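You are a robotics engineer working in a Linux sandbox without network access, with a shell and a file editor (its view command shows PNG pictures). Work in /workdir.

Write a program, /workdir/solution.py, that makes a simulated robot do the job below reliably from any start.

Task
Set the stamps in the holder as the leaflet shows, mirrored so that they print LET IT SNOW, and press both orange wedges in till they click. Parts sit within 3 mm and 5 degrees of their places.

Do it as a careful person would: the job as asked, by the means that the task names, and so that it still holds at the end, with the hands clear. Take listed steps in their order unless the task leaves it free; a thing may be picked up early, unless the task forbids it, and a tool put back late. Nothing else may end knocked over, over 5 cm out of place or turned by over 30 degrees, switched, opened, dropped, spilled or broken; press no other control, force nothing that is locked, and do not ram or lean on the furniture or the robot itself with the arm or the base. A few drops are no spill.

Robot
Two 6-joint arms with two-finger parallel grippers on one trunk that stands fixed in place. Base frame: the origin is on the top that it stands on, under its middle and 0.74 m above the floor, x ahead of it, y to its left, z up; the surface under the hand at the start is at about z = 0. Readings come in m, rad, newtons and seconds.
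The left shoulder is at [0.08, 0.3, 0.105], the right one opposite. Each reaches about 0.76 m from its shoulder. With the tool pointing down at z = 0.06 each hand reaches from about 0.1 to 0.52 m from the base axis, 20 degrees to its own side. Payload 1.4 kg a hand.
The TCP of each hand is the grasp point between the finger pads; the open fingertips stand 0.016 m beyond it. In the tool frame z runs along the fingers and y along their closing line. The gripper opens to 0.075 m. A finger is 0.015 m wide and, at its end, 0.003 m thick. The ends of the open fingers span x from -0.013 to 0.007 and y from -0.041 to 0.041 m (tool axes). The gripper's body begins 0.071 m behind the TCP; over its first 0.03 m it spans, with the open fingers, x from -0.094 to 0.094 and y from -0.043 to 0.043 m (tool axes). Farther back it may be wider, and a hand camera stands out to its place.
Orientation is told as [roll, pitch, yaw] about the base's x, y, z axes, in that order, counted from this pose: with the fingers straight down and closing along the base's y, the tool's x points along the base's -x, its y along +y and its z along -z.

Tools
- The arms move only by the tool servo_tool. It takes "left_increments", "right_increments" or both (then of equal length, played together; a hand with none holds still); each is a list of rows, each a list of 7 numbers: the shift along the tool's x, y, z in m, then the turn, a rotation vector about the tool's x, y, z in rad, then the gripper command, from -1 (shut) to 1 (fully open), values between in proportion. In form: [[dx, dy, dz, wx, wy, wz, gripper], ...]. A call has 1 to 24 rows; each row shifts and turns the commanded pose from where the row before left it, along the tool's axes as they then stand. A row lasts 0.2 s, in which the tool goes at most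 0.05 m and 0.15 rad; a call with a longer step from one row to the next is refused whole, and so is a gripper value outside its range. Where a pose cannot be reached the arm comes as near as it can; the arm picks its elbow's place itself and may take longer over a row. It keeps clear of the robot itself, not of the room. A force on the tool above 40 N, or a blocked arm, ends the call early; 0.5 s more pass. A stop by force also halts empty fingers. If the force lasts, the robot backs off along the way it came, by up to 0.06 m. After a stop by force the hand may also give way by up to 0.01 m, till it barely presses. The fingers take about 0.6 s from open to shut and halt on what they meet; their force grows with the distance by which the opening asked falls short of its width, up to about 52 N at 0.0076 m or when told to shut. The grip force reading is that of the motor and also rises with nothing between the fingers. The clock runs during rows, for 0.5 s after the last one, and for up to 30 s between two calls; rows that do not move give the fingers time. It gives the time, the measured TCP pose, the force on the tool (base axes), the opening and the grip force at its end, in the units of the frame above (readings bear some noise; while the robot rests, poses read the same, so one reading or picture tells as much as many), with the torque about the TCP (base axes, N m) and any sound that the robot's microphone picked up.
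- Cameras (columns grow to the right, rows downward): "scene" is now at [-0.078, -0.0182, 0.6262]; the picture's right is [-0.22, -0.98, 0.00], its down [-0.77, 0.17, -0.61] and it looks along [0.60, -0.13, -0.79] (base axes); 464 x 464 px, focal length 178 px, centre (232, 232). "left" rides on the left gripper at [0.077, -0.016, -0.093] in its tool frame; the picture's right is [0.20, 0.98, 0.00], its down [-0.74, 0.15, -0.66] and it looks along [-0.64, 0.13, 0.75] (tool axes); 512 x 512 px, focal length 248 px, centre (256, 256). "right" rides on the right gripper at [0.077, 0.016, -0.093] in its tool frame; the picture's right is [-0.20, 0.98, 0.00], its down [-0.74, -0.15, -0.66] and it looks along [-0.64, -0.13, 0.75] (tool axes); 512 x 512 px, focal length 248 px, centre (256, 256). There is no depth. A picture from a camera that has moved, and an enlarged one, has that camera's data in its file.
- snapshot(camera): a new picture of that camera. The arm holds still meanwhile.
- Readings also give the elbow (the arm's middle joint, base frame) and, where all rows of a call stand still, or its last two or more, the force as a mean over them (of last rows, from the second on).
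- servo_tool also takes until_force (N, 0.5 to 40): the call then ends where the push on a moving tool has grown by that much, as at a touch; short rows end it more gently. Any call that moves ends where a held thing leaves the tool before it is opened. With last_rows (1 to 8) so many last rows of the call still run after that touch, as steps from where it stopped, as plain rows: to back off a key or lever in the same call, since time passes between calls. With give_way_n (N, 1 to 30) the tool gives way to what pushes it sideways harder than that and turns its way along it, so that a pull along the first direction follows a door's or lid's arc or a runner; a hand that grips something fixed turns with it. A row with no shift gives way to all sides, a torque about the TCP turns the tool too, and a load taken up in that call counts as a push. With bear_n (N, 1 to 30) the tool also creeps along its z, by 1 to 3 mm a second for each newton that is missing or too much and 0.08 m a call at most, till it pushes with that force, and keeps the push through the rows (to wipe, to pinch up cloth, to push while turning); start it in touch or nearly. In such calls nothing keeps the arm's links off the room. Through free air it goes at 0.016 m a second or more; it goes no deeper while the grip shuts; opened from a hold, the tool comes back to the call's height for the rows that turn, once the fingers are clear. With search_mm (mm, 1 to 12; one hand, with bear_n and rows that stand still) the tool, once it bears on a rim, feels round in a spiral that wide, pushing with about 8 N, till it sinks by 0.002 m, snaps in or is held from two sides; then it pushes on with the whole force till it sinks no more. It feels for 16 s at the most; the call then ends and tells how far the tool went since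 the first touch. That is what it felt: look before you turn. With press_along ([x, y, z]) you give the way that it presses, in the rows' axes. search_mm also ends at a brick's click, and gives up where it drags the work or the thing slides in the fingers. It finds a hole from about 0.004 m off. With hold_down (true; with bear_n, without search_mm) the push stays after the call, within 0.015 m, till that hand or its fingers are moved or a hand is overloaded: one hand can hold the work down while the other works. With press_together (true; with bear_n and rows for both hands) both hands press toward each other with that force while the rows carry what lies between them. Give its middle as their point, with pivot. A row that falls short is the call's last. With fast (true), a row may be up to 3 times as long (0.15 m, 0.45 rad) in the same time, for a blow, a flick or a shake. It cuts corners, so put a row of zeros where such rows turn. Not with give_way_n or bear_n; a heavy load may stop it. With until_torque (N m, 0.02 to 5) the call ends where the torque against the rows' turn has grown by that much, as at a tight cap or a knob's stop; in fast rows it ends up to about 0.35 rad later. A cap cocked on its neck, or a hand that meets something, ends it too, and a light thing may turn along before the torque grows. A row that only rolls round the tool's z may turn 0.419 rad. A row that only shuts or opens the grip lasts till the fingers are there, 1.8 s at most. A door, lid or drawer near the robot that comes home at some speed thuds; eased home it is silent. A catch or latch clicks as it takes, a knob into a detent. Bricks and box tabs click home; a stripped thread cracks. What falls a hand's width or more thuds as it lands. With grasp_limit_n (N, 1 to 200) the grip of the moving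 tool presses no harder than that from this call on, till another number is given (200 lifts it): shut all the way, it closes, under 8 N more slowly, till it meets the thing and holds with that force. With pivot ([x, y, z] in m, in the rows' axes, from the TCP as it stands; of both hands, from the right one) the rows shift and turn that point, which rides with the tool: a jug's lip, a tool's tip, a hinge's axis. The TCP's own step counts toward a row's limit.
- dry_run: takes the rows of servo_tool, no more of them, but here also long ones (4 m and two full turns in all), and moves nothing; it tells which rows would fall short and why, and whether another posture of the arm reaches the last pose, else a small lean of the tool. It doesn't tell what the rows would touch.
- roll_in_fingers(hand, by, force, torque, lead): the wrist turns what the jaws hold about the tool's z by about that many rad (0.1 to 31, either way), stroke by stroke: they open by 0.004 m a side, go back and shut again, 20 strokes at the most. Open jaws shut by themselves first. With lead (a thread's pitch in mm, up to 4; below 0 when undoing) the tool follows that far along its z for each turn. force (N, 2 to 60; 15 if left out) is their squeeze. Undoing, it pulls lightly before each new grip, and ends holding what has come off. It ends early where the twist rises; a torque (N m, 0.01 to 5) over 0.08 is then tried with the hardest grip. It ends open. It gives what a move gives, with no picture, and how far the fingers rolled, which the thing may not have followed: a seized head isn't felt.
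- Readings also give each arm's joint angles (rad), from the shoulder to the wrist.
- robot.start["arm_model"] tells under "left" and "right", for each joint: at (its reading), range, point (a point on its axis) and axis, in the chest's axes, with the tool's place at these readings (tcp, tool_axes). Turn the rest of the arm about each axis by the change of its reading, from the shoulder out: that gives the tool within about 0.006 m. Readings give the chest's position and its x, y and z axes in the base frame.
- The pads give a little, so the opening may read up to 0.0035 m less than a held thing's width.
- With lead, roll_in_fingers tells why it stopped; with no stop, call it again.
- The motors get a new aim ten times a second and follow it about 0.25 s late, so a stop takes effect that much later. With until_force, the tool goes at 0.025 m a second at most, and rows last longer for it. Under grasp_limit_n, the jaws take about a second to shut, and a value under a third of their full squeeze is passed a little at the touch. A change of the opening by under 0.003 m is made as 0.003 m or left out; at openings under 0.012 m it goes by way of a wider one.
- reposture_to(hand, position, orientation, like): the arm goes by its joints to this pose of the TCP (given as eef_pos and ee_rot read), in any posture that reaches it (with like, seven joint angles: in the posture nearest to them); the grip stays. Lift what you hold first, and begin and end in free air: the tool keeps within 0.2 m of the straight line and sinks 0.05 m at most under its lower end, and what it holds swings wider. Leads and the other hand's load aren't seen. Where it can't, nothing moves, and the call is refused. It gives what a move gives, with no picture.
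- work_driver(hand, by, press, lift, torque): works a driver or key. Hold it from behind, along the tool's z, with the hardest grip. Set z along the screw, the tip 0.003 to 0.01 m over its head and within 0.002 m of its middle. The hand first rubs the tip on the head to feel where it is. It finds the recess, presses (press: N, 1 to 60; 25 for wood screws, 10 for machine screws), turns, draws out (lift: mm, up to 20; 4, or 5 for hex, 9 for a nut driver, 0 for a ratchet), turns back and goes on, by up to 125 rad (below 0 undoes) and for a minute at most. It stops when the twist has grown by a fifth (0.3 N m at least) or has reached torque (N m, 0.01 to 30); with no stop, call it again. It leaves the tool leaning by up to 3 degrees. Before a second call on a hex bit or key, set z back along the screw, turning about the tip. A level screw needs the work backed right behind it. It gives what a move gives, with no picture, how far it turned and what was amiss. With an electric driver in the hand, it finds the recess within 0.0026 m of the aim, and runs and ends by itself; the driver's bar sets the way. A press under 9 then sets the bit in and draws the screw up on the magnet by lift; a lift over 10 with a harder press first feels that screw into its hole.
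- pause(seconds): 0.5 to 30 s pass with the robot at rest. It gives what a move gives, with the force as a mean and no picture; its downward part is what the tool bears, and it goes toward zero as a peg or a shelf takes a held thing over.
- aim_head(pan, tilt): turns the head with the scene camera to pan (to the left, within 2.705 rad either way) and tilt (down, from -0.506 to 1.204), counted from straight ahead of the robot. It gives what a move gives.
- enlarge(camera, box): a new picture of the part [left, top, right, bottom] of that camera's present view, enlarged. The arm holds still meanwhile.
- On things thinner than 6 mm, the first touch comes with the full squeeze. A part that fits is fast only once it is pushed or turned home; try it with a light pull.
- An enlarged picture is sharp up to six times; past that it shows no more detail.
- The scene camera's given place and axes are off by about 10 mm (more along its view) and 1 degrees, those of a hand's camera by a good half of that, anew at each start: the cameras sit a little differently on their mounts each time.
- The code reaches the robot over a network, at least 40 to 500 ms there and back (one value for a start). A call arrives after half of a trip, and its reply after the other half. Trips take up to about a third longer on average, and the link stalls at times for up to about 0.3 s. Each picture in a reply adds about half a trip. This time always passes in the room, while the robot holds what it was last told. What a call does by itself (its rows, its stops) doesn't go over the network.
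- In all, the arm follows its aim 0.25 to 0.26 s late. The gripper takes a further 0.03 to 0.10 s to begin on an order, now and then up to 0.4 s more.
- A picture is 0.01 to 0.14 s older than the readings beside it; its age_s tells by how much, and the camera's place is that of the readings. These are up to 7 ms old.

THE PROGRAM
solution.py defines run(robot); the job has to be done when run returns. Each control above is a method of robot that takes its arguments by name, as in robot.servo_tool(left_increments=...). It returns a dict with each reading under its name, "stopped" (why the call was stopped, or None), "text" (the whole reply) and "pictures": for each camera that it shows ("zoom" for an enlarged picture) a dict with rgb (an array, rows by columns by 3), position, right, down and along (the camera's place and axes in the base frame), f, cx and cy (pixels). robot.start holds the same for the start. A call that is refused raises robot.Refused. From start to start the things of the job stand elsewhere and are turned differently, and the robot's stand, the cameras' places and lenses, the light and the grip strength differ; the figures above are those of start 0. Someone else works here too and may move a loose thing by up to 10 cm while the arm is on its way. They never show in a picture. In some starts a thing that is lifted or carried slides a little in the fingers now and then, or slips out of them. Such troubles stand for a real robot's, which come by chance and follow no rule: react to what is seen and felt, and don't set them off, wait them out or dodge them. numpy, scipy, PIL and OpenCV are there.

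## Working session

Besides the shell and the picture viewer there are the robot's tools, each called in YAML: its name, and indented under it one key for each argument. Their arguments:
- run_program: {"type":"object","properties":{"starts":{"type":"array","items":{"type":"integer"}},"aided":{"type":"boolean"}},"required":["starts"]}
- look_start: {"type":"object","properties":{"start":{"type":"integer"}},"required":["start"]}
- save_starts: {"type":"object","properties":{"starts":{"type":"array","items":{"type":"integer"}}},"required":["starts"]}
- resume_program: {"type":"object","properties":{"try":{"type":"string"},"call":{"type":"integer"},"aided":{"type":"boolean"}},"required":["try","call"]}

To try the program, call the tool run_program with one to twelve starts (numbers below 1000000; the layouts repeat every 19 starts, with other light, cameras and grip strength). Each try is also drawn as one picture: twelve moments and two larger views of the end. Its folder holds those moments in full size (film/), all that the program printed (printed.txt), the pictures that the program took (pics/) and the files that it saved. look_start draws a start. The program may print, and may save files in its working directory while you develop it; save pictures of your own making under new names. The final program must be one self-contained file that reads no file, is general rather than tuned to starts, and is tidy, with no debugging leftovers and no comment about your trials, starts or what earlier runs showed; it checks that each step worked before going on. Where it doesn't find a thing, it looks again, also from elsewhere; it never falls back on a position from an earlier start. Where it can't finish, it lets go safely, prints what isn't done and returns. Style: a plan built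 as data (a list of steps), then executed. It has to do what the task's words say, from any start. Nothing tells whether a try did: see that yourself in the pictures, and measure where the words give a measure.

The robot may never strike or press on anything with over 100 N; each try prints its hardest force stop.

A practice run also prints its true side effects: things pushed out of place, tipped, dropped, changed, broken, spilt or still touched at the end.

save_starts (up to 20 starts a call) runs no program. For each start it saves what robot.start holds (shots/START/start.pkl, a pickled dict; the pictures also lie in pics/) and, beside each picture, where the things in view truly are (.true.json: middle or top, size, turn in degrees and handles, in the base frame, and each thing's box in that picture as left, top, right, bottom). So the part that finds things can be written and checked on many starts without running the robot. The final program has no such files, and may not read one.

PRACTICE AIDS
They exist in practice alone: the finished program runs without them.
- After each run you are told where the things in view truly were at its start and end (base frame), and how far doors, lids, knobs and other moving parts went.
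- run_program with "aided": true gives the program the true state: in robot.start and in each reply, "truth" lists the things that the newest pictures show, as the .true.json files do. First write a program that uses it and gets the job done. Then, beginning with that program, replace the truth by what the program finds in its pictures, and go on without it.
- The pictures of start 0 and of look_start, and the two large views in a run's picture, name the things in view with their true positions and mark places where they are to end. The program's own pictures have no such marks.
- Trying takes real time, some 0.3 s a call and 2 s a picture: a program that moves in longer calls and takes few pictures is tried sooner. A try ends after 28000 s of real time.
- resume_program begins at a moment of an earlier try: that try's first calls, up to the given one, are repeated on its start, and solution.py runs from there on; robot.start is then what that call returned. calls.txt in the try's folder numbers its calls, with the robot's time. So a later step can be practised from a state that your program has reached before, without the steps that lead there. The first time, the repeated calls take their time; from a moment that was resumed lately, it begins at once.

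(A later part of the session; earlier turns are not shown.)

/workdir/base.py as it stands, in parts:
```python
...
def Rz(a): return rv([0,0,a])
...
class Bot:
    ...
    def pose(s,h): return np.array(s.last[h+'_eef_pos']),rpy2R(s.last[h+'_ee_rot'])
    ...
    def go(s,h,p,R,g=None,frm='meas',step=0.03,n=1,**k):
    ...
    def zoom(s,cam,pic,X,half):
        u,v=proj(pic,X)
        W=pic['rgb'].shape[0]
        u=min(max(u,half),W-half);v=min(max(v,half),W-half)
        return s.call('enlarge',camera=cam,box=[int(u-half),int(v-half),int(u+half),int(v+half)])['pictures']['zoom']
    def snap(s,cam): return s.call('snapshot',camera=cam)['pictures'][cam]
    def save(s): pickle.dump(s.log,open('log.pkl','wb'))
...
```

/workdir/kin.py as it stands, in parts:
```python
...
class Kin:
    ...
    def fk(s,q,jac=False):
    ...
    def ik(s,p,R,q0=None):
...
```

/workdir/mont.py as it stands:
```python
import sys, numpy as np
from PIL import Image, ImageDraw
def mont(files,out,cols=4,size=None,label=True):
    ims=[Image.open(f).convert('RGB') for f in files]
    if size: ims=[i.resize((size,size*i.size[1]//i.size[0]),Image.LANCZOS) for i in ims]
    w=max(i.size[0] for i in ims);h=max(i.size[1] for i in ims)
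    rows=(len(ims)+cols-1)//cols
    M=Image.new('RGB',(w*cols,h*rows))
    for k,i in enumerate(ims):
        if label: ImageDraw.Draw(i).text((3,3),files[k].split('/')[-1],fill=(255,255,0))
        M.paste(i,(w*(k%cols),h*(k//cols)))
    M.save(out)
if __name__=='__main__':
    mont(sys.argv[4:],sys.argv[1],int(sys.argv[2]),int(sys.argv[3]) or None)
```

```bash
cd /workdir; ls runs; d=$(ls -d runs/*start11 | tail -1); cut -c1-150 $d/notes.txt | head -30; ls $d/pics/*zoom.png | tr '\n' ' '
```

```text
002_start1
003_start11
004_start0
005_start0
005_start11
go 1 right [0.255 0.    0.13 ] err mm [-1.9 -0.2 -0.9] deg [ 0.1   0.28 -0.58] F [-2.6, -4.7, -1.6] w 0.075 None t 2.6 []
go 2 right [0.2592 0.0784 0.1033] err mm [ -2.1 -55.9  18.1] deg [ -2.02  -9.75 -20.77] F [-3.0, -4.5, -1.4] w 0.075 None t 4.0 []
go 6 right [0.2619 0.0595 0.0889] err mm [-1.4 -4.   1.7] deg [-0.19 -0.6  -2.65] F [-2.9, -4.5, -1.8] w 0.075 None t 8.0 []
go 10 right [0.2498 0.0816 0.1005] err mm [  7.4 -24.7 -11.1] deg [ 9.44  7.52 -2.27] F [-0.5, -1.6, -0.1] w 0.075 None t 11.3 []
go 12 right [0.2367 0.0463 0.1021] err mm [ 0.1 -0.8  0.3] deg [-0.08  0.15  0.02] F [0.7, 2.9, 0.9] w 0.075 None t 13.6 []
go 14 right [0.2571 0.0962 0.139 ] err mm [-12.4 -33.6 -22.8] deg [ 5.26 -4.12 12.71] F [-1.8, -4.8, -1.7] w 0.075 None t 15.7 []
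go 16 right [0.2761 0.0482 0.1408] err mm [-30.1  13.7 -24.3] deg [  0.74 -11.79  32.43] F [-1.6, -4.7, -1.2] w 0.075 None t 17.6 []
go 18 right [0.2769 0.0732 0.1216] err mm [-30.1 -10.8  -7.2] deg [ 0.97  2.22 48.46] F [-1.5, -5.3, -1.1] w 0.075 None t 19.5 []
go 20 right [0.2956 0.0508 0.0809] err mm [-46.8   8.2  30.3] deg [11.77 -5.46 64.69] F [-1.4, -0.9, -0.6] w 0.075 None t 21.4 []
go 22 right [ 0.2926 -0.0061  0.133 ] err mm [-1.7  0.  -0.9] deg [-0.69 -0.11  0.02] F [3.0, 1.9, 1.6] w 0.075 None t 25.7 []
go 24 right [2.913e-01 1.000e-04 1.360e-01] err mm [ 1.3 -0.   2.8] deg [0.93 0.2  0.08] F [-3.4, -3.2, -1.9] w 0.075 None t 28.2 []
go 26 right [0.258  0.0072 0.0945] err mm [ 1.  -1.7 -1.4] deg [-0.87 -0.11 -0.26] F [2.5, 2.3, 1.7] w 0.075 None t 30.6 []
go 28 right [0.2703 0.0257 0.1182] err mm [-1.   2.   0.9] deg [ 0.81  0.39 -0.54] F [-0.7, -1.5, -1.4] w 0.075 None t 33.1 []
go 30 right [0.2781 0.0669 0.1363] err mm [ -5.  -18.4  -8.3] deg [ 11.06  -5.86 -11.78] F [-2.8, -4.1, -1.9] w 0.075 None t 35.5 []
go 32 right [0.2661 0.0656 0.1462] err mm [  5.8 -16.9 -17.8] deg [  5.7   -3.47 -36.43] F [-1.5, -4.2, -2.2] w 0.075 None t 37.8 []
go 34 right [0.2761 0.0379 0.1262] err mm [-0.1  0.7 -1.3] deg [-0.43  0.4  -0.16] F [-1.1, -0.5, -1.7] w 0.075 None t 41.5 []
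go 36 right [0.282  0.0444 0.1436] err mm [0.3 0.  2.2] deg [ 0.23 -0.49  0.  ] F [-4.4, -2.9, -2.2] w 0.075 None t 44.2 []
go 38 right [0.2387 0.0501 0.133 ] err mm [-0.8 -0.2  0.2] deg [ 0.48  0.19 -0.11] F [-0.1, 0.2, 1.4] w 0.075 None t 46.9 []
go 40 right [0.2444 0.0425 0.1096] err mm [ 0.1 -0.5 -1.1] deg [-0.09 -0.69  0.13] F [-1.1, 0.6, 0.9] w 0.075 None t 49.5 []
go 42 right [0.2141 0.0245 0.0983] err mm [ 0.3 -0.9 -0.5] deg [-0.31  1.09  0.69] F [1.4, 3.2, 0.3] w 0.075 None t 52.2 []
go 44 right [0.2291 0.037  0.1295] err mm [0.5 2.6 2.3] deg [-0.07 -0.48  0.31] F [-1.4, -4.3, -2.5] w 0.075 None t 54.7 []
go 46 right [0.2658 0.0739 0.1328] err mm [-13.3 -15.   -1.3] deg [ 4.02 -3.57 11.6 ] F [-1.6, -4.7, -2.2] w 0.075 None t 57.2 []
go 48 right [0.2446 0.0736 0.1038] err mm [-0.7 -0.8 -1. ] deg [-0.45  0.12 -0.32] F [-2.5, -5.3, -1.5] w 0.075 None t 59.4 []
go 50 right [ 0.235 -0.17   0.12 ] err mm [-2.9  1.1 -1.2] deg [ 0.4   0.4  -0.27] F [1.7, 2.0, 1.9] w 0.075 None t 63.0 []
go 53 right [ 0.235 -0.17   0.12 ] err mm [ 1.7 -1.   0.2] deg [-0.11  0.11 -0.1 ] F [-1.8, -2.2, -1.4] w 0.049 None t 66.4 []
go 56 right [ 0.235 -0.17   0.12 ] err mm [ 1.1 -0.2 -0.1] deg [-0.    0.11  0.41] F [1.5, 1.2, -0.4] w 0.0259 None t 70.2 []
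go 59 right [ 0.235 -0.17   0.12 ] err mm [-0.1 -0.6 -0.3] deg [ 0.   -0.11  0.18] F [1.0, 1.3, 0.2] w 0.0 None t 73.5 []
go 62 right [ 0.3995 -0.2978  0.1311] err mm [ 0.3 -0.8  1.1] deg [-0.34 -0.4   0.17] F [1.2, 0.4, 0.7] w 0.075 None t 78.9 []
go 63 left [0.255 0.06  0.13 ] err mm [-2.  -0.3 -0.2] deg [-0.28  0.03  0.53] F [-1.7, 2.2, -1.5] w 0.075 None t 81.7 []
go 64 left [0.2679 0.0234 0.1293] err mm [ 1.6 -0.1  0.6] deg [ 0.47 -0.54 -0.23] F [-3.1, 3.5, -2.6] w 0.075 None t 83.9 []
runs/005_start11/pics/004_zoom.png runs/005_start11/pics/006_zoom.png runs/005_start11/pics/009_zoom.png runs/005_start11/pics/010_zoom.png runs/005_start11/pics/062_zoom.png runs/005_start11/pics/066_zoom.png runs/005_start11/pics/069_zoom.png runs/005_start11/pics/073_zoom.png runs/005_start11/pics/132_zoom.png runs/005_start11/pics/135_zoom.png runs/005_start11/pics/139_zoom.png runs/005_start11/pics/142_zoom.png 
```

```bash
cd /workdir; d=runs/005_start0/pics; ls $d/*zoom.png; python3 mont.py pics/a.png 4 464 $d/*zoom.png; python3 -c "
import pickle
L=pickle.load(open('runs/005_start11/log.pkl','rb'))
for i in (2,14,16): print(L[i][2]['text'].split('head pan')[1][:600], [l for l in L[i][2]['text'].split('\n') if 'row' in l or 'short' in l], L[i][2]['right_joint angles'], len(L[i][1]['right_increments']))
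print([ (k) for k in L[2][2]])
"
```

```text
runs/005_start0/pics/005_zoom.png
runs/005_start0/pics/006_zoom.png
runs/005_start0/pics/009_zoom.png
runs/005_start0/pics/010_zoom.png
runs/005_start0/pics/063_zoom.png
runs/005_start0/pics/066_zoom.png
runs/005_start0/pics/070_zoom.png
runs/005_start0/pics/073_zoom.png
, tilt: [0.016, 1.112] ['right hand out of reach, approached as far as the arm can: row 2 (row 2: joint 4 at its end (1 is at the shoulder); short by 0.008 m and 0.052 rad)'] [1.018, 0.642, 0.0, 0.991, 1.529, 1.511, -0.188] 5
, tilt: [0.016, 1.112] ['right hand out of reach, approached as far as the arm can: row 2 (row 2: joint 4 at its end (1 is at the shoulder); short by 0.009 m and 0.052 rad)'] [1.192, 0.737, 0.0, 0.864, 1.525, 1.733, -0.251] 4
, tilt: [0.016, 1.112] ['right hand out of reach, approached as far as the arm can: row 1 (row 1: joint 4 at its end (1 is at the shoulder); short by 0.006 m and 0.087 rad)'] [1.187, 0.737, 0.0, 0.862, 1.525, 1.73, -0.244] 6
['stopped', 'text', 't', 'left_eef_pos', 'left_ee_rot', 'left_wrist_force', 'left_moment', 'left_gripper_width', 'left_finger_force', 'left_joint angles', 'left_elbow', 'right_eef_pos', 'right_ee_rot', 'right_wrist_force', 'right_moment', 'right_gripper_width', 'right_finger_force', 'right_joint angles', 'right_elbow', 'right hand out of reach, approached as far as the arm can', "right joints allow a turn about the tool's z of", 'chest position', 'chest axes', 'head pan, tilt', 'truth', 'pictures']
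```

View /workdir/pics/a.png

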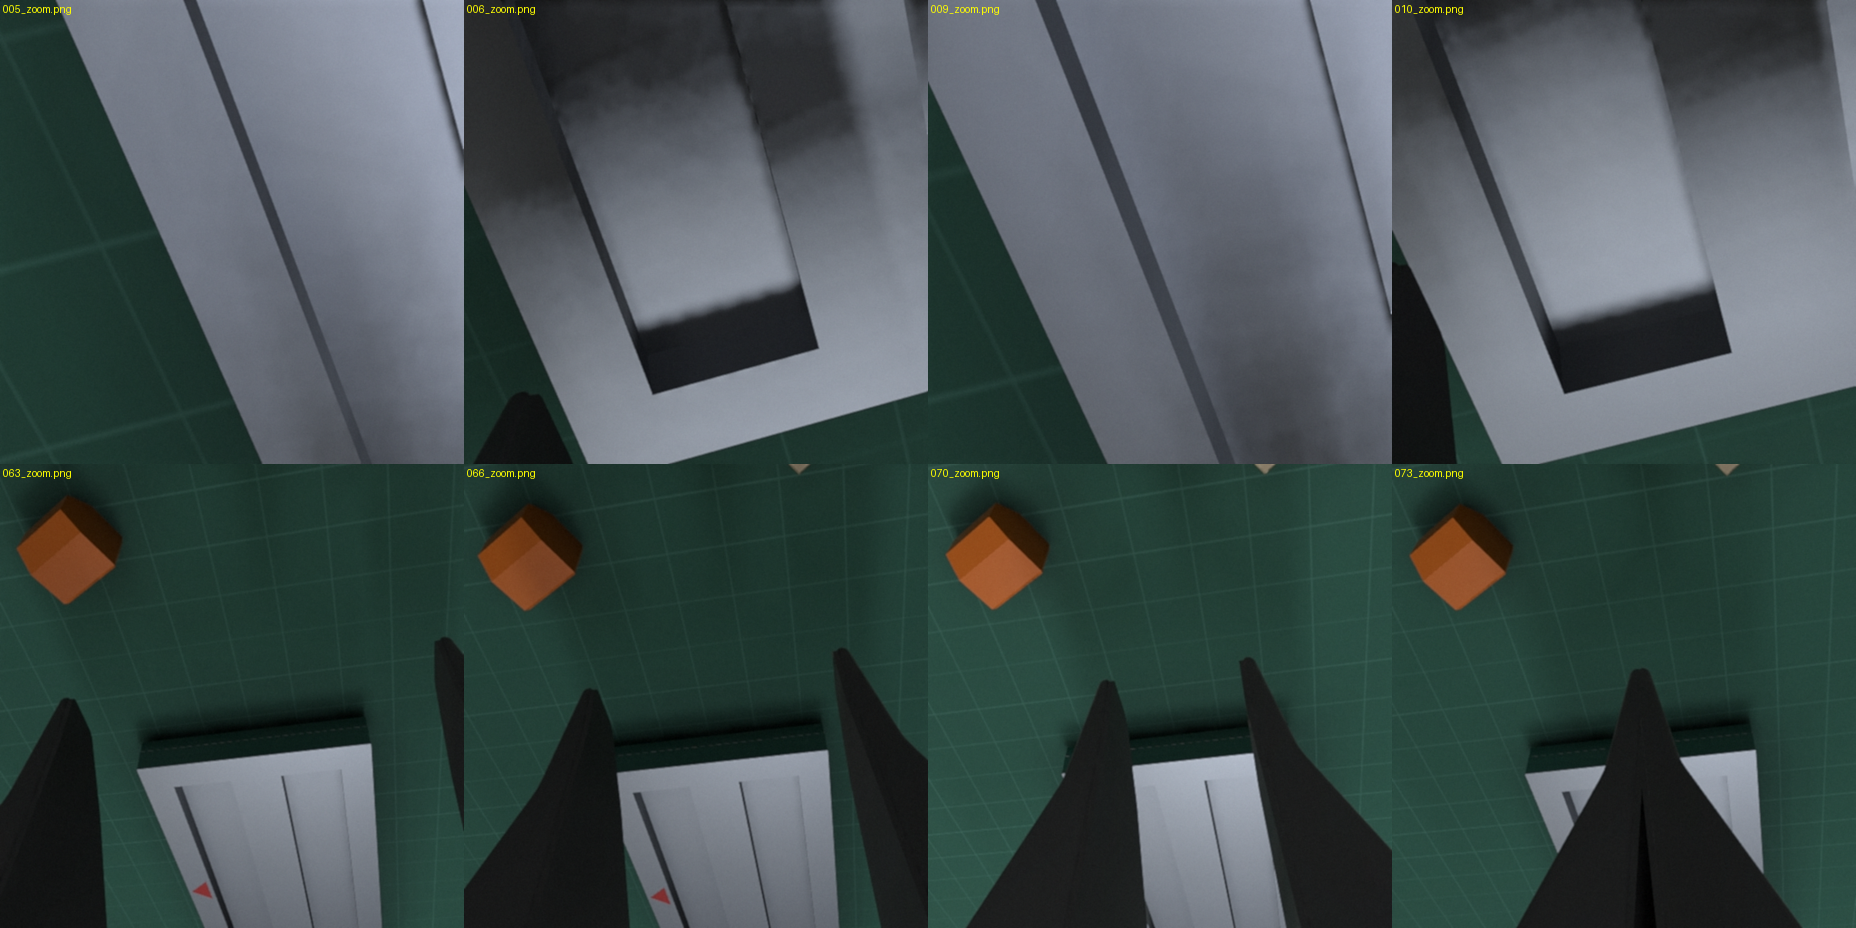

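```bash
cd /workdir; cat > ef.py <<'E'
import numpy as np, cv2, pickle
from scipy.spatial.transform import Rotation as Rot
from scipy.ndimage import map_coordinates, gaussian_filter1d
R0=np.diag([-1.,1,-1])
def rv(v): return Rot.from_rotvec(v).as_matrix()
def rlog(R): return Rot.from_matrix(R).as_rotvec()
def rpy2R(e): return Rot.from_euler('xyz',e).as_matrix()@R0
def T_(R,p):
    T=np.eye(4);T[:3,:3]=R;T[:3,3]=p;return T
def inv(T): return T_(T[:3,:3].T,-T[:3,:3].T@T[:3,3])
def camT(p): return T_(Rot.from_matrix(np.array([p['right'],p['down'],p['along']]).T).as_matrix(),p['position'])
def app(T,X): return X@T[:3,:3].T+T[:3,3]
def pj(p,X): return np.c_[p['cx']+p['f']*X[:,0]/X[:,2],p['cy']+p['f']*X[:,1]/X[:,2]]
def samp(img,U):
    return cv2.remap(img,(U[...,0]-.5).astype(np.float32),(U[...,1]-.5).astype(np.float32),cv2.INTER_LINEAR,borderMode=cv2.BORDER_REPLICATE)
def rect(hx,hy,z,c=(0,0),d=0.003):
    P=[];D=[];N=[]
    cs=np.array([[hx,-hy],[hx,hy],[-hx,hy],[-hx,-hy]])+c
    for i in range(4):
        a,b=cs[i],cs[(i+1)%4];L=np.linalg.norm(b-a);n=int(L/d);t=(b-a)/L
        for k in range(n): P.append(np.r_[a+(b-a)*(k+.5)/n,z]);D.append(np.r_[t,0]);N.append([t[1],-t[0],0])
    return np.array(P),np.array(D),np.array(N)
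def measure(p,feat,T,P,D,N,rng,w,ok=None):
    X=app(T,P);U=pj(p,X)
    t=pj(p,app(T,P+D*1e-4))-U;t/=np.linalg.norm(t,axis=1)[:,None]
    n=np.c_[t[:,1],-t[:,0]];n*=np.sign(((pj(p,app(T,P+N*1e-4))-U)*n).sum(1))[:,None]
    st=max(0.25,rng/24);s=np.arange(-rng-3*w,rng+3*w+1e-6,st)
    pr=sum(samp(feat,U[:,None]+n[:,None]*s[None,:,None]+t[:,None]*k) for k in (-1,0,1))/3
    g=-gaussian_filter1d(pr,w/st,axis=1,order=1)*w/st*2.5
    g[:,np.abs(s)>rng]=0
    i=np.clip(g.argmax(1),1,len(s)-2);a=np.arange(len(i))
    den=g[a,i-1]-2*g[a,i]+g[a,i+1]
    off=s[i]+st*np.clip(0.5*(g[a,i-1]-g[a,i+1])/np.minimum(den,-1e-9),-1,1)
    E=U+n*off[:,None];H,W=feat.shape
    good=(X[:,2]>0.02)&(E[:,0]>3)&(E[:,0]<W-3)&(E[:,1]>3)&(E[:,1]<H-3)&(np.abs(off)<rng-st)
    return E,n,g[a,i],good
def solve(p,T,P,E,n,scale,prior=None,its=6):
    for it in range(its):
        X=app(T,P);r=((E-pj(p,X))*n).sum(1)
        a=p['f']/X[:,2:]*np.c_[n,-(n*X[:,:2]).sum(1)/X[:,2]]
        al=a@T[:3,:3]
        J=np.c_[al,np.cross(P,al)]
        w=1/(1+(r/scale)**2)**2/scale**2
        A=(J*w[:,None]).T@J+np.diag([1e4]*3+[100]*3)
        d=np.linalg.solve(A,(J*w[:,None]).T@r)
        T=T@T_(rv(d[3:]),d[:3])
    return T,r
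def fit_holder(p,T,hx=0.048,hy=0.095):
    im=p['rgb'].astype(np.float32)+4
    gr=cv2.GaussianBlur(im,(0,0),0.8);gr=np.log(gr[...,1]/gr[...,0])
    green=np.clip((gr-0.15)/0.2,0,1)
    P,D,N=rect(hx,hy,0)
    lum=im[...,0].copy()
    dark=(cv2.GaussianBlur(im.max(2),(0,0),1)<48)&(green<0.5)
    dark=cv2.dilate(cv2.morphologyEx(dark.astype(np.uint8),cv2.MORPH_OPEN,np.ones((5,5))),np.ones((7,7))).astype(np.float32)
    k=p['f']/248
    for rng,w,f,sc in ((40,3,0,12),(25,3,0,6),(10,2,0,2),(4,1,1,1),(2,.7,1,.4),(1.5,.7,1,.25)):
        E,n,g,ok=measure(p,lum if f else 1-green,T,P,D,N,rng*k,w*k**.5)
        ok&=g>(15 if f else .4)
        ok&=samp(dark,E[None])[0]<.1
        T,r=solve(p,T,P[ok],E[ok],n[ok],sc*k)
    return T,r,P[ok],E[ok],n[ok]
E
cat > an1.py <<'E'
from ef import *
import sys
out={}
for run,H in (('005_start0',[0.305,-0.12,0.027]),('005_start11',[0.255,0.03,0.027])):
    L=pickle.load(open(f'runs/{run}/log.pkl','rb'));TH=T_(np.eye(3),H)
    last=L[0][2];D=[]
    for i,(nm,k,r) in enumerate(L):
        if 'left_eef_pos' in r:last=r
        if nm=='snapshot':
            h=k['camera'];p=r['pictures'][h];C=camT(p)
            T,res,P,E,n=fit_holder(p,inv(C)@TH)
            Ct=TH@inv(T)
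            tool=T_(rpy2R(last[h+'_ee_rot']),last[h+'_eef_pos'])
            print(i,h,len(res),'med %.2f'%np.median(abs(res)),'in %.2f'%np.mean(abs(res)<.5),'dpos',np.round((Ct[:3,3]-C[:3,3])*1e3,1),'drot',np.round(np.degrees(rlog(Ct[:3,:3]@C[:3,:3].T)),2),np.round((inv(tool)@C)[:3,3]*1e3,1))
            D.append(dict(h=h,p=p,T=T,C=C,q=last[h+'_joint angles'],tool=tool,P=P,E=E,n=n,res=res))
    out[run]=(D,L[0][2]['arm_model'],TH)
pickle.dump(out,open('an1.pkl','wb'))
E
python3 an1.py | cut -c1-130 | awk 'NR<=26 || NR%3==0'
```

```text
3 right 123 med 0.04 in 1.00 dpos [ 1.4 -4.4 -9.4] drot [ 0.82 -1.1   0.95] [ 77.2  15.7 -93.6]
7 right 128 med 0.05 in 1.00 dpos [ 1.2 -3.7 -8.8] drot [ 0.68 -1.04  1.21] [ 77.5  16.1 -93.4]
11 right 120 med 0.05 in 1.00 dpos [ 1.7 -5.  -8.3] drot [ 0.84 -0.5   1.23] [ 77.   16.1 -93.4]
13 right 145 med 0.05 in 1.00 dpos [ 2.  -4.1 -6.5] drot [ 0.1  -0.64  1.06] [ 77.4  15.8 -93. ]
15 right 135 med 0.04 in 1.00 dpos [-1.7 -4.7 -8.5] drot [ 0.24 -0.58  1.01] [ 77.2  16.2 -93. ]
17 right 146 med 0.05 in 0.97 dpos [ 1.4 -5.8 -7.2] drot [0.28 0.27 0.98] [ 77.1  15.9 -93.1]
19 right 174 med 0.07 in 1.00 dpos [-5.8 -5.7 -6.5] drot [0.33 0.1  1.1 ] [ 77.2  16.8 -93.4]
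21 right 182 med 0.06 in 1.00 dpos [-7.2 -5.5 -5.8] drot [ 0.69 -0.2   0.98] [ 77.1  16.3 -93.4]
23 right 175 med 0.06 in 0.98 dpos [-9.4 -3.  -5.8] drot [ 0.52 -0.63  1.23] [ 77.4  16.3 -93.4]
25 right 151 med 0.06 in 1.00 dpos [-9.1 -0.2 -4.4] drot [ 0.54 -0.12  1.01] [ 77.4  17.  -93.4]
27 right 159 med 0.06 in 0.99 dpos [-11.    3.5  -3.2] drot [ 0.53 -0.58  1.39] [ 77.3  16.2 -93.2]
29 right 158 med 0.05 in 0.99 dpos [-9.7 -0.2 -5.7] drot [ 0.34 -0.22  1.19] [ 77.1  16.3 -93.3]
31 right 190 med 0.05 in 1.00 dpos [-8.7 -2.8 -5.9] drot [0.61 0.11 0.81] [ 77.1  16.6 -93.5]
33 right 172 med 0.06 in 1.00 dpos [-4.6 -5.9 -6.8] drot [0.05 0.03 0.88] [ 77.2  16.1 -93.6]
35 right 149 med 0.07 in 1.00 dpos [-0.6 -5.6 -7.3] drot [ 0.12 -0.52  1.34] [ 77.   15.6 -93.5]
37 right 130 med 0.05 in 1.00 dpos [ 2.  -1.1 -8.1] drot [ 0.17 -1.22  1.32] [ 76.8  16.  -93.3]
39 right 147 med 0.05 in 1.00 dpos [ 2.7 -0.8 -6.8] drot [ 0.1  -0.68  1.15] [ 77.2  15.9 -92.9]
41 right 146 med 0.07 in 1.00 dpos [ 3.1  1.9 -7.4] drot [ 1.09 -1.76  1.15] [ 77.3  15.7 -93.6]
43 right 153 med 0.07 in 1.00 dpos [ 4.6  1.3 -4.7] drot [ 0.63 -0.81  1.28] [ 77.5  15.5 -93.4]
45 right 145 med 0.04 in 1.00 dpos [ 3.4  1.3 -5.3] drot [ 0.15 -1.06  1.39] [ 76.8  15.1 -93.4]
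47 right 129 med 0.05 in 1.00 dpos [ 0.8 -3.4 -7.9] drot [ 0.35 -0.64  1.3 ] [ 76.8  15.5 -93.3]
49 right 125 med 0.04 in 1.00 dpos [ 0.8 -3.4 -7.8] drot [ 0.2  -0.98  1.25] [ 76.7  15.6 -93. ]
51 right 190 med 0.05 in 1.00 dpos [ 2.2 -4.  -7.4] drot [ 0.73 -1.61  1.09] [ 76.9  15.6 -93.3]
54 right 166 med 0.06 in 1.00 dpos [ 2.3 -4.2 -7.6] drot [ 0.76 -1.59  1.11] [ 76.7  16.1 -93.8]
57 right 41 med 0.06 in 1.00 dpos [ 0.  -4.  -5.4] drot [ 0.55 -1.69  1.12] [ 77.2  15.6 -93.3]
60 right 64 med 0.04 in 1.00 dpos [ 2.3 -3.7 -7.1] drot [ 0.65 -1.52  1.17] [ 77.2  15.6 -93.1]
3 right 168 med 0.05 in 1.00 dpos [ 5.7 -7.7 -3.5] drot [-2.68  1.13 -3.11] [ 77.5  15.6 -93.2]
13 right 172 med 0.06 in 1.00 dpos [ 5.3 -8.6 -4.5] drot [-2.61  0.88 -2.75] [ 78.2  15.6 -93.3]
19 right 142 med 0.03 in 1.00 dpos [ 4.9 -7.5 -4.3] drot [-2.49  0.67 -2.8 ] [ 78.1  15.3 -93.7]
25 right 134 med 0.03 in 0.97 dpos [ 2.3 -7.9 -6.8] drot [-1.88  1.66 -3.08] [ 77.1  15.8 -93.4]
31 right 161 med 0.05 in 1.00 dpos [ 4.  -8.9 -7.6] drot [-1.94  1.29 -3.15] [ 76.9  15.3 -93.5]
37 right 140 med 0.05 in 1.00 dpos [ 2.7 -6.1 -3.9] drot [-3.02  1.77 -2.59] [ 78.   15.7 -93.6]
43 right 160 med 0.05 in 1.00 dpos [ 4.  -8.4 -7.4] drot [-2.6   0.18 -2.78] [ 77.9  16.1 -93.2]
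49 right 130 med 0.04 in 1.00 dpos [ 4.  -7.3 -4.4] drot [-3.11  0.82 -2.7 ] [ 78.2  15.4 -93.5]
57 right 47 med 0.05 in 1.00 dpos [ 5.4 -6.8 -1.5] drot [-1.87  1.48 -2.84] [ 77.9  16.1 -93.3]
67 left 143 med 0.06 in 1.00 dpos [ 0.5 -1.7 -7.6] drot [ 4.26  0.2  -0.48] [ 78.3 -16.6 -92.8]
73 left 151 med 0.05 in 1.00 dpos [ 4.  -2.8 -9.4] drot [ 4.23  0.52 -0.64] [ 78.2 -16.3 -92.9]
79 left 123 med 0.05 in 1.00 dpos [ 10.1  -4.9 -12. ] drot [ 3.55  1.32 -0.72] [ 78.  -15.5 -92.8]
85 left 127 med 0.03 in 1.00 dpos [ 14.8   4.2 -18.5] drot [ 3.17  1.79 -0.56] [ 77.2 -15.3 -92.5]
91 left 170 med 0.05 in 1.00 dpos [ 6.5 -7.3 -8.9] drot [ 3.75  1.39 -0.7 ] [ 78.  -15.5 -93.2]
97 left 124 med 0.05 in 1.00 dpos [ 4.9  3.7 -9.8] drot [ 3.95 -0.88 -0.55] [ 77.7 -16.8 -93.1]
103 left 152 med 0.04 in 1.00 dpos [ 4.8  4.6 -9.8] drot [ 4.03 -0.62 -0.62] [ 78.  -16.7 -92.9]
109 left 189 med 0.07 in 0.99 dpos [-0.7 -3.7 -8.1] drot [ 2.84  1.37 -0.58] [ 78.3 -16.6 -92.7]
118 left 75 med 0.07 in 1.00 dpos [ -3.1  21.1 -29.9] drot [-4.46  0.7  -0.43] [ 78.3 -16.2 -92.7]
```

```bash
cd /workdir; cat > an2.py <<'E'
from ef import *
from kin import Kin
from scipy.optimize import least_squares
np.set_printoptions(precision=2,suppress=True,linewidth=170)
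out=pickle.load(open('an1.pkl','rb'))
for run,(D,am,TH) in out.items():
  for h in ('right','left'):
    DD=[d for d in D if d['h']==h and len(d['res'])>110 and np.median(abs(d['res']))<0.1]
    if not DD: continue
    K=Kin(am[h]);idx=[0,1,3,4,5,6]
    Q=np.array([np.array(d['q'])[idx] for d in DD])
    M0=np.mean([inv(d['tool'])@d['C'] for d in DD],0);M0[:3,:3]=Rot.from_matrix(M0[:3,:3]).as_matrix()
    # refine q from camera pose
    Q2=[]
    for q,d in zip(Q,DD):
        t=d['C']@inv(M0);Q2.append(K.ik(t[:3,3],t[:3,:3],q)[0])
    print(run,h,'q(cam)-q(read) deg',np.degrees(np.array(Q2)-Q).mean(0),np.degrees(np.array(Q2)-Q).std(0))
    Q=np.array(Q2)
    def grav(q):
        p,R,J,P=K.fk(q,True);A=J[3:].T
        ms=[(1.2,(P[1]+P[2])/2,1),(1.0,(P[2]+P[3])/2,2),(.4,P[4],3),(.9,p-R[:,2]*.11,5)]
        return np.array([sum(np.cross(c-P[j],[0,0,-9.81*m])@A[j] for m,c,l in ms if l>=j) for j in range(6)])
    G=np.array([grav(q) for q in Q])
    def model(x,k):
        q=Q[k]+x[:6]+x[12:18]*G[k]
        p,R=K.fk(q);return T_(R,p)@M0@T_(rv(x[9:12]),x[6:9])
    def res(x,raw=False):
        r=[]
        for k,d in enumerate(DD):
            E=inv(model(x,k))@(TH@T_(rv([0,0,x[20]]),[x[18],x[19],0])@inv(d['T']))
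            Tw=inv(M0);E=M0@E@Tw
            r.append(np.r_[E[:3,3]*1e3,np.degrees(rlog(E[:3,:3]))*3])
        if raw: return np.array(r)/[1,1,1,3,3,3]
        return np.r_[np.ravel(r),x[:6]/.04,x[6:9]/.004,x[9:12]/.007,x[12:18]/.01,x[18:]/[.001,.001,.01]]
    s=least_squares(res,np.zeros(21));x=s.x
    print(' off',np.degrees(x[:6]),'cam',x[6:9]*1e3,np.degrees(x[9:12]),'comp deg/Nm',np.degrees(x[12:18]),x[18:]*1e3)
    print(' rms',res(x,True).std(0))
    # per-pose joint residual
    JR=[]
    for k,d in enumerate(DD):
        Ct=TH@T_(rv([0,0,x[20]]),[x[18],x[19],0])@inv(d['T'])@inv(M0@T_(rv(x[9:12]),x[6:9]))
        q=Q[k]+x[:6]+x[12:18]*G[k]
        JR.append(np.degrees(K.ik(Ct[:3,3],Ct[:3,:3],q)[0]-q))
    JR=np.array(JR);print(' joint resid std',JR.std(0))
    dq=np.sign(np.diff(Q,axis=0));print(' corr with dir',[round(np.mean(JR[1:,j]*dq[:,j]),2) for j in range(6)])
    if run=='005_start0': print(np.c_[JR[1:],np.degrees(np.diff(Q,axis=0)),G[1:,3:5]])
E
python3 an2.py
cat > an3.py <<'E'
from ef import *
import json
from PIL import Image
np.set_printoptions(precision=2,suppress=True,linewidth=170)
out=pickle.load(open('an1.pkl','rb'))
# rectified mean image of holder top
acc=[]
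for run,(D,am,TH) in out.items():
  for d in D:
    if len(d['res'])<120: continue
    p=d['p'];T=d['T']
    ys,xs=np.mgrid[-100:100:.2,-52:52:.2]
    X=np.c_[xs.ravel(),ys.ravel(),0*xs.ravel()]*1e-3
    U=pj(p,app(T,X)).reshape(xs.shape+(2,))
    im=samp(p['rgb'].astype(np.float32)[...,0],U)
    cam=inv(T)[:3,3]
    r={}
    lum=p['rgb'][...,0].astype(np.float32)
    for row,cx in (('b',.02),('f',-.02)):
        P,Dd,N=rect(.0125,.082,0,(cx,0))
        E,n,g,ok=measure(p,-lum,T,P,Dd,N,4,.7)
        vis=((cam-P)*-N).sum(1)/cam[2]>0.25
        ray=np.c_[(E-[p['cx'],p['cy']])/p['f'],np.ones(len(E))]@T[:3,:3]
        W=cam-ray*(cam[2]/ray[:,2:])
        for nm,nn,ax in (('+x',[1,0,0],0),('-x',[-1,0,0],0),('+y',[0,1,0],1),('-y',[0,-1,0],1)):
            m=ok&vis&(g>20)&(N@nn>.9)
            if m.sum()>5: r[row+nm]=np.median(W[m,ax])*1e3
    acc.append(r)
for k in sorted({k for r in acc for k in r}):
    v=[r[k] for r in acc if k in r];print(k,len(v),np.percentile(v,[25,50,75]))
E
python3 an3.py
```

```text
005_start0 right q(cam)-q(read) deg [ 0.01  0.01 -0.03 -0.05 -0.03 -0.  ] [0.05 0.05 0.1  0.07 0.08 0.08]
 off [ 0.44 -1.08  1.75 -1.55 -0.43 -1.06] cam [-3.48 -5.6  -0.84] [ 0.54 -0.39 -0.3 ] comp deg/Nm [ 0.    0.08 -0.15  0.58  0.6   0.02] [1.44 0.85 4.75]
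 rms [0.61 0.64 0.76 0.21 0.3  0.14]
 joint resid std [0.22 0.27 0.35 0.29 0.28 0.17]
 corr with dir [np.float64(-0.04), np.float64(-0.09), np.float64(-0.13), np.float64(-0.13), np.float64(-0.06), np.float64(-0.01)]
[[  0.    -0.14   0.18  -0.21   0.12   0.01  -2.04  -6.36  12.49  -9.61  -0.    -1.85  -0.26  -0.22]
 [ -0.09  -0.29   0.44  -0.4   -0.13  -0.15   9.32   1.62  -4.59   2.47  11.45   9.44  -0.29  -0.27]
 [  0.07   0.23  -0.08   0.07   0.23   0.1   -0.03 -20.91  26.45 -19.21   4.67   0.01   0.05  -0.31]
 [  0.27  -0.34   0.88  -0.65   0.34   0.39   0.59  25.29 -40.6   27.95   1.05  20.65  -0.33  -0.2 ]
 [ -0.34   0.46  -0.49   0.38  -0.31  -0.23  -3.03  -0.66   0.8   -0.08  -1.8    1.82  -0.34  -0.17]
 [  0.08  -0.27   0.44  -0.19  -0.06   0.01  -4.73  -0.54   3.43  -4.4    3.27  30.87  -0.31   0.  ]
 [ -0.02  -0.6    0.68  -0.51   0.     0.01  -5.17   8.02  -4.73   4.2   -1.57   7.35  -0.48   0.06]
 [ -0.21  -0.26   0.06   0.02  -0.12  -0.12 -20.78 -21.72  22.41 -12.35 -19.75   7.02  -0.17   0.27]
 [ -0.13   0.09  -0.4    0.36   0.01   0.08   4.09  -0.29  -1.94   2.35   9.56  23.44  -0.07   0.32]
 [  0.24  -0.04  -0.45   0.36   0.23   0.15  -1.84 -14.01  27.28 -18.28  -6.21  19.32   0.16   0.43]
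 [  0.02  -0.12  -0.09   0.1    0.13   0.06   9.82  -2.19  -4.83  -3.02  12.11 -12.     0.35   0.28]
 [  0.11  -0.38   0.46  -0.32   0.02   0.23  12.32  28.67 -39.71  30.94  11.12 -15.32  -0.24   0.12]
 [ -0.11  -0.05   0.19   0.01   0.08   0.07   1.31  -8.41   9.05  -8.84  -5.46 -30.06  -0.12   0.  ]
 [ -0.1    0.09  -0.12   0.22  -0.11  -0.23  -6.75  -8.35  14.51 -11.99 -13.8  -36.48   0.05  -0.12]
 [  0.28   0.1   -0.08   0.04   0.29   0.09  -2.19   4.07  -8.99  10.62 -10.94 -32.85   0.04  -0.19]
 [  0.35   0.44  -0.12   0.14   0.37   0.35  18.24  -8.51  14.99  -6.14  22.    -2.24   0.04  -0.39]
 [  0.21  -0.27   0.21  -0.4    0.4    0.19 -12.19   8.55  -6.8   11.27 -20.08 -33.21  -0.08  -0.27]
 [ -0.05   0.26  -0.2    0.27   0.13  -0.14  13.2  -25.05  31.67 -25.12  18.2    3.09   0.37  -0.43]
 [  0.56   0.4   -0.19   0.16   0.49   0.22  -3.84   4.3  -11.95   4.48  -3.02  18.04   0.33  -0.38]
 [  0.24  -0.16   0.45  -0.27   0.18   0.12  -1.33  29.12 -34.84  20.01   1.71  28.48  -0.18  -0.29]
 [  0.24  -0.04   0.18  -0.1    0.41   0.17  -1.47  -7.67  15.69 -11.98  -7.9   -0.52  -0.08  -0.23]
 [ -0.27  -0.06  -0.13   0.06  -0.58  -0.17 -40.88 -26.05  22.79   5.08   2.77 -41.59   0.12  -0.38]
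 [ -0.31  -0.05  -0.1    0.03  -0.6   -0.23   0.11  -0.25   0.01   0.55   0.71  -0.29   0.11  -0.39]]
005_start11 right q(cam)-q(read) deg [-0.04 -0.11  0.16 -0.1   0.04 -0.04] [0.06 0.06 0.11 0.06 0.05 0.07]
 off [-0.99 -0.03  1.    1.02  0.12  2.62] cam [-6.04  0.23  1.33] [ 0.38 -0.35 -0.03] comp deg/Nm [ 0.    0.06  0.02  0.58  0.59 -0.2 ] [ -0.01   0.91 -16.83]
 rms [0.84 0.93 0.87 0.16 0.21 0.19]
 joint resid std [0.14 0.21 0.31 0.25 0.17 0.14]
 corr with dir [np.float64(-0.08), np.float64(-0.07), np.float64(-0.07), np.float64(-0.15), np.float64(-0.08), np.float64(-0.04)]
005_start11 left q(cam)-q(read) deg [-0.   -0.1   0.13 -0.05  0.07  0.02] [0.08 0.09 0.12 0.1  0.07 0.09]
 off [-1.24  1.29 -2.25  2.23  1.52 -0.6 ] cam [-8.85 -4.25  9.58] [0.4  0.3  0.54] comp deg/Nm [-0.   -0.04  0.51  0.53  0.23 -0.21] [-3.89  4.44 17.07]
 rms [1.18 0.63 0.88 0.16 0.28 0.15]
 joint resid std [0.19 0.19 0.24 0.3  0.2  0.24]
 corr with dir [np.float64(-0.06), np.float64(0.0), np.float64(0.02), np.float64(-0.07), np.float64(-0.06), np.float64(-0.01)]
b+x 46 [35.03 35.18 35.25]
b+y 52 [80.86 81.25 81.44]
b-x 2 [10.34 10.38 10.42]
b-y 27 [-81.57 -81.41 -81.27]
f+x 5 [-10.54 -10.36 -10.27]
f+y 45 [80.89 81.27 81.45]
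f-x 10 [-35.18 -35.16 -35.  ]
f-y 26 [-81.57 -81.44 -81.32]
```

```bash
cd /workdir; cat base.py > solution.py; cat >> solution.py <<'E'
def run(robot):
    b=Bot(robot)
    try:
        P={'left':[('L',.375,.164),('*',.298,.111),('T',.386,.064),('S',.3,.056),('O',.19,.125)],
           'right':[('W',.429,-.023),('E',.27,-.43),('I',.258,-.347),('*',.181,-.294),('w',.348,-.312)]}
        for h,sg in (('left',-1),('right',1)):
            home=b.pose(h);base=np.array([0.06,-0.3*sg])
            for nm,x,y in P[h]:
                X=np.array([x,y,0.025]);az=np.degrees(np.arctan2(y-base[1],x-base[0]));r=np.hypot(*(X[:2]-base))
                for dy,pit in (((0,-10),(70,0)) if r>0.2 else ((90,0),)):
                    if r>0.4 and dy: continue
                    R=tool(az)@np.eye(3); R=Rz(np.radians(az))@rv([0,np.radians(-15 if r>0.4 else pit),0])@Rz(np.radians(dy))@R0
                    p=X-R[:,2]*0.06-R[:,0]*0.035
                    b.go(h,p,R,step=0.045)
                    pic=b.snap(h);b.zoom(h,pic,X,60)
            b.go(h,*home,step=0.045)
        # the right gripper seen by the left camera
        b.go('left',[0.27,0.12,0.16],tool(-55,-40),step=0.045)
        for yaw in (30,120,75):
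            b.go('right',[0.3,-0.07,0.075],tool(yaw),g=-0.36,step=0.045)
            pic=b.snap('left');b.zoom('left',pic,[0.3,-0.07,0.13],100);b.zoom('left',pic,[0.3,-0.07,0.075],43)
    finally: b.save()
E
```

```text
(no output)
```

run_program:
  starts: [0]
  aided: true

```text
start 0: the program ran to its end; ended at 92 s after 66 calls; force stops 0; side effects: none; picture: runs/006_start0/film.png
truly, at the start (base frame, m): letter l stamp middle [0.375, 0.164, 0.021], turned 159.0 degrees; letter t stamp middle [0.35, -0.449, 0.021], turned 24.0 degrees; snowflake peg stamp middle [0.298, 0.111, 0.021], turned 18.0 degrees; letter i stamp middle [0.258, -0.347, 0.021], turned 37.0 degrees; letter t stamp middle [0.386, 0.064, 0.021], turned 164.0 degrees; snowflake peg stamp middle [0.23, 0.115, 0.021], turned 92.0 degrees; letter s stamp middle [0.3, 0.056, 0.021], turned 125.0 degrees; letter n stamp middle [0.363, -0.392, 0.021], turned 168.0 degrees; letter o stamp middle [0.19, 0.125, 0.021], turned 176.0 degrees; letter w stamp middle [0.429, -0.023, 0.021], turned -51.0 degrees; snowflake peg stamp middle [0.181, -0.294, 0.021], turned 167.0 degrees; locking wedge middle [0.483, 0.003, 0.017], turned -97.0 degrees; locking wedge middle [0.348, -0.312, 0.017], turned -62.0 degrees; snowflake t-shirt middle [0.283, 0.379, 0.032], its own corners (two of the hem, then the upper outer ends) [[0.204, 0.375, 0.001], [0.276, 0.383, 0.001], [0.332, 0.281, 0.001], [0.228, 0.456, 0.001]], the middle of its top edge [0.367, 0.356, 0.005], 20% lying open; green project board middle [0.345, -0.12, 0.004], turned -90.0 degrees; stamp holder middle [0.305, -0.12, 0.018], turned -90.0 degrees
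truly, at the end (base frame, m): letter l stamp middle [0.375, 0.164, 0.021], turned 159.0 degrees; letter e stamp middle [0.149, -0.34, 0.012], turned -16.0 degrees; letter t stamp middle [0.35, -0.449, 0.021], turned 24.0 degrees; snowflake peg stamp middle [0.298, 0.111, 0.021], turned 18.0 degrees; letter i stamp middle [0.258, -0.347, 0.021], turned 37.0 degrees; letter t stamp middle [0.386, 0.064, 0.021], turned 164.0 degrees; snowflake peg stamp middle [0.23, 0.115, 0.021], turned 92.0 degrees; letter s stamp middle [0.3, 0.056, 0.021], turned 125.0 degrees; letter n stamp middle [0.363, -0.392, 0.021], turned 168.0 degrees; letter o stamp middle [0.19, 0.125, 0.021], turned 176.0 degrees; letter w stamp middle [0.429, -0.023, 0.021], turned -51.0 degrees; snowflake peg stamp middle [0.181, -0.294, 0.021], turned 167.0 degrees; locking wedge middle [0.483, 0.003, 0.017], turned -97.0 degrees; locking wedge middle [0.348, -0.312, 0.017], turned -62.0 degrees; stamp holder middle [0.305, -0.12, 0.018], turned -90.0 degrees; green project board middle [0.345, -0.12, 0.004], turned -90.0 degrees
```

```bash
cd /workdir; d=$(ls -d runs/* | tail -1); echo $d; cut -c1-110 $d/notes.txt | head -30; python3 mont.py pics/a.png 6 310 $d/pics/*zoom.png;  python3 -c "
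import pickle
L=pickle.load(open('$d/log.pkl','rb'))
print([t for t in L[-12][2]['truth'] if ' e ' in t['name']], [t for l in L for t in l[2].get('truth',[]) if ' e ' in t['name']][:1])"
```

```text
runs/006_start0
go 1 left [0.3971 0.1545 0.0902] err mm [-2.8  0.2  0.4] deg [-0.22  0.19 -0.02] F [-3.0, 1.8, -1.2] w 0.075 N
go 4 left [0.399  0.1895 0.085 ] err mm [3.8 0.2 0.3] deg [ 0.5  -0.47 -0.35] F [3.0, -0.3, 0.6] w 0.075 None 
go 7 left [0.3168 0.096  0.0902] err mm [0.5 0.2 0.6] deg [-0.17  0.61  0.67] F [2.9, -1.4, 1.1] w 0.075 None 
go 10 left [0.3278 0.1293 0.085 ] err mm [-0.2 -1.1 -0.3] deg [ 0.01 -0.46 -0.66] F [-2.5, 1.9, -0.4] w 0.075 
go 13 left [0.4008 0.0533 0.092 ] err mm [-1.2  1.3  1.2] deg [-0.1   0.34  0.42] F [1.8, -2.0, -0.4] w 0.075 
go 16 left [0.3169 0.0389 0.0902] err mm [ 0.2 -1.9 -2. ] deg [-0.14 -0.14 -0.13] F [3.5, -2.6, 0.6] w 0.075 N
go 19 left [0.3318 0.0705 0.085 ] err mm [0.9 1.2 1.1] deg [ 0.15 -0.06 -0.12] F [2.7, -2.6, 1.3] w 0.075 None
go 22 left [0.2043 0.1057 0.0902] err mm [-0.2  0.9 -0.4] deg [0.07 0.05 0.68] F [-1.2, 2.0, -0.8] w 0.075 Non
go 25 left [0.2235 0.135  0.085 ] err mm [ 1.4 -1.6  0.2] deg [-0.14 -0.34 -0.62] F [2.3, -1.1, 2.0] w 0.075 N
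go 28 left [0.398  0.2975 0.1317] err mm [-3.  -0.3 -1.1] deg [0.34 0.35 0.34] F [-4.4, 0.2, -2.1] w 0.075 Non
go 29 right [ 0.4436 -0.012   0.092 ] err mm [-1.   1.5  1.2] deg [ 0.42  0.08 -0.46] F [-2.7, -2.7, -1.9] w 0
go 32 right [ 0.2904 -0.4427  0.0902] err mm [ 2.1 -3.4  2.6] deg [-0.77 -0.5   0.58] F [-2.7, 1.2, -0.8] w 0.
go 35 right [ 0.2975 -0.4083  0.085 ] err mm [ 3.1  0.8 -0.7] deg [ 0.63  0.13 -0.65] F [-2.5, 0.0, -0.3] w 0.
go 38 right [ 0.2814 -0.3526  0.0902] err mm [-1.  -0.4 -0.5] deg [-0.2   0.37  1.04] F [1.2, -0.8, 0.1] w 0.0
go 41 right [ 0.2772 -0.3178  0.085 ] err mm [1.5 0.4 0.1] deg [ 0.1  -0.27 -0.73] F [-2.3, -0.2, -0.5] w 0.07
go 44 right [ 0.1793 -0.259   0.085 ] err mm [-1.   1.   1.9] deg [0.17 0.01 0.78] F [0.4, -1.3, -0.2] w 0.075
go 47 right [ 0.372  -0.313   0.0902] err mm [-2.8 -3.1 -1.2] deg [-0.15  0.38 -0.05] F [-3.1, 0.3, -1.2] w 0.
go 50 right [ 0.3613 -0.2796  0.085 ] err mm [ 2.8 -0.2 -1.1] deg [-0.05 -0.41 -0.81] F [3.2, -0.2, 0.4] w 0.0
go 53 right [ 0.3981 -0.2972  0.1308] err mm [-0.4 -0.1  0.4] deg [-0.46  0.29  0.8 ] F [-3.7, -0.5, -2.4] w 0
go 54 left [0.27 0.12 0.16] err mm [-0.7  1.3  1.7] deg [-0.26  0.57 -0.  ] F [0.5, -1.7, 1.6] w 0.075 None t 
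go 55 right [ 0.3   -0.07   0.075] err mm [ 1.8 -1.6  2.3] deg [ 0.43  0.05 -0.21] F [-2.3, -3.1, -0.7] w 0.02
go 59 right [ 0.3   -0.07   0.075] err mm [-0.8  2.4 -3. ] deg [-0.45  0.34 -0.88] F [0.2, 1.0, -0.7] w 0.024 
go 63 right [ 0.3   -0.07   0.075] err mm [0.3 0.2 0.8] deg [ 0.57 -0.56  1.09] F [-2.6, -2.9, 0.3] w 0.024 No
[] [{'name': 'letter e stamp', 'centre': [0.149, -0.34, 0.012], 'size': [0.024, 0.024, 0.026], 'yaw': -16.0, 'tilt': 90, 'foot_top_z': [0.0, 0.024]}]
```

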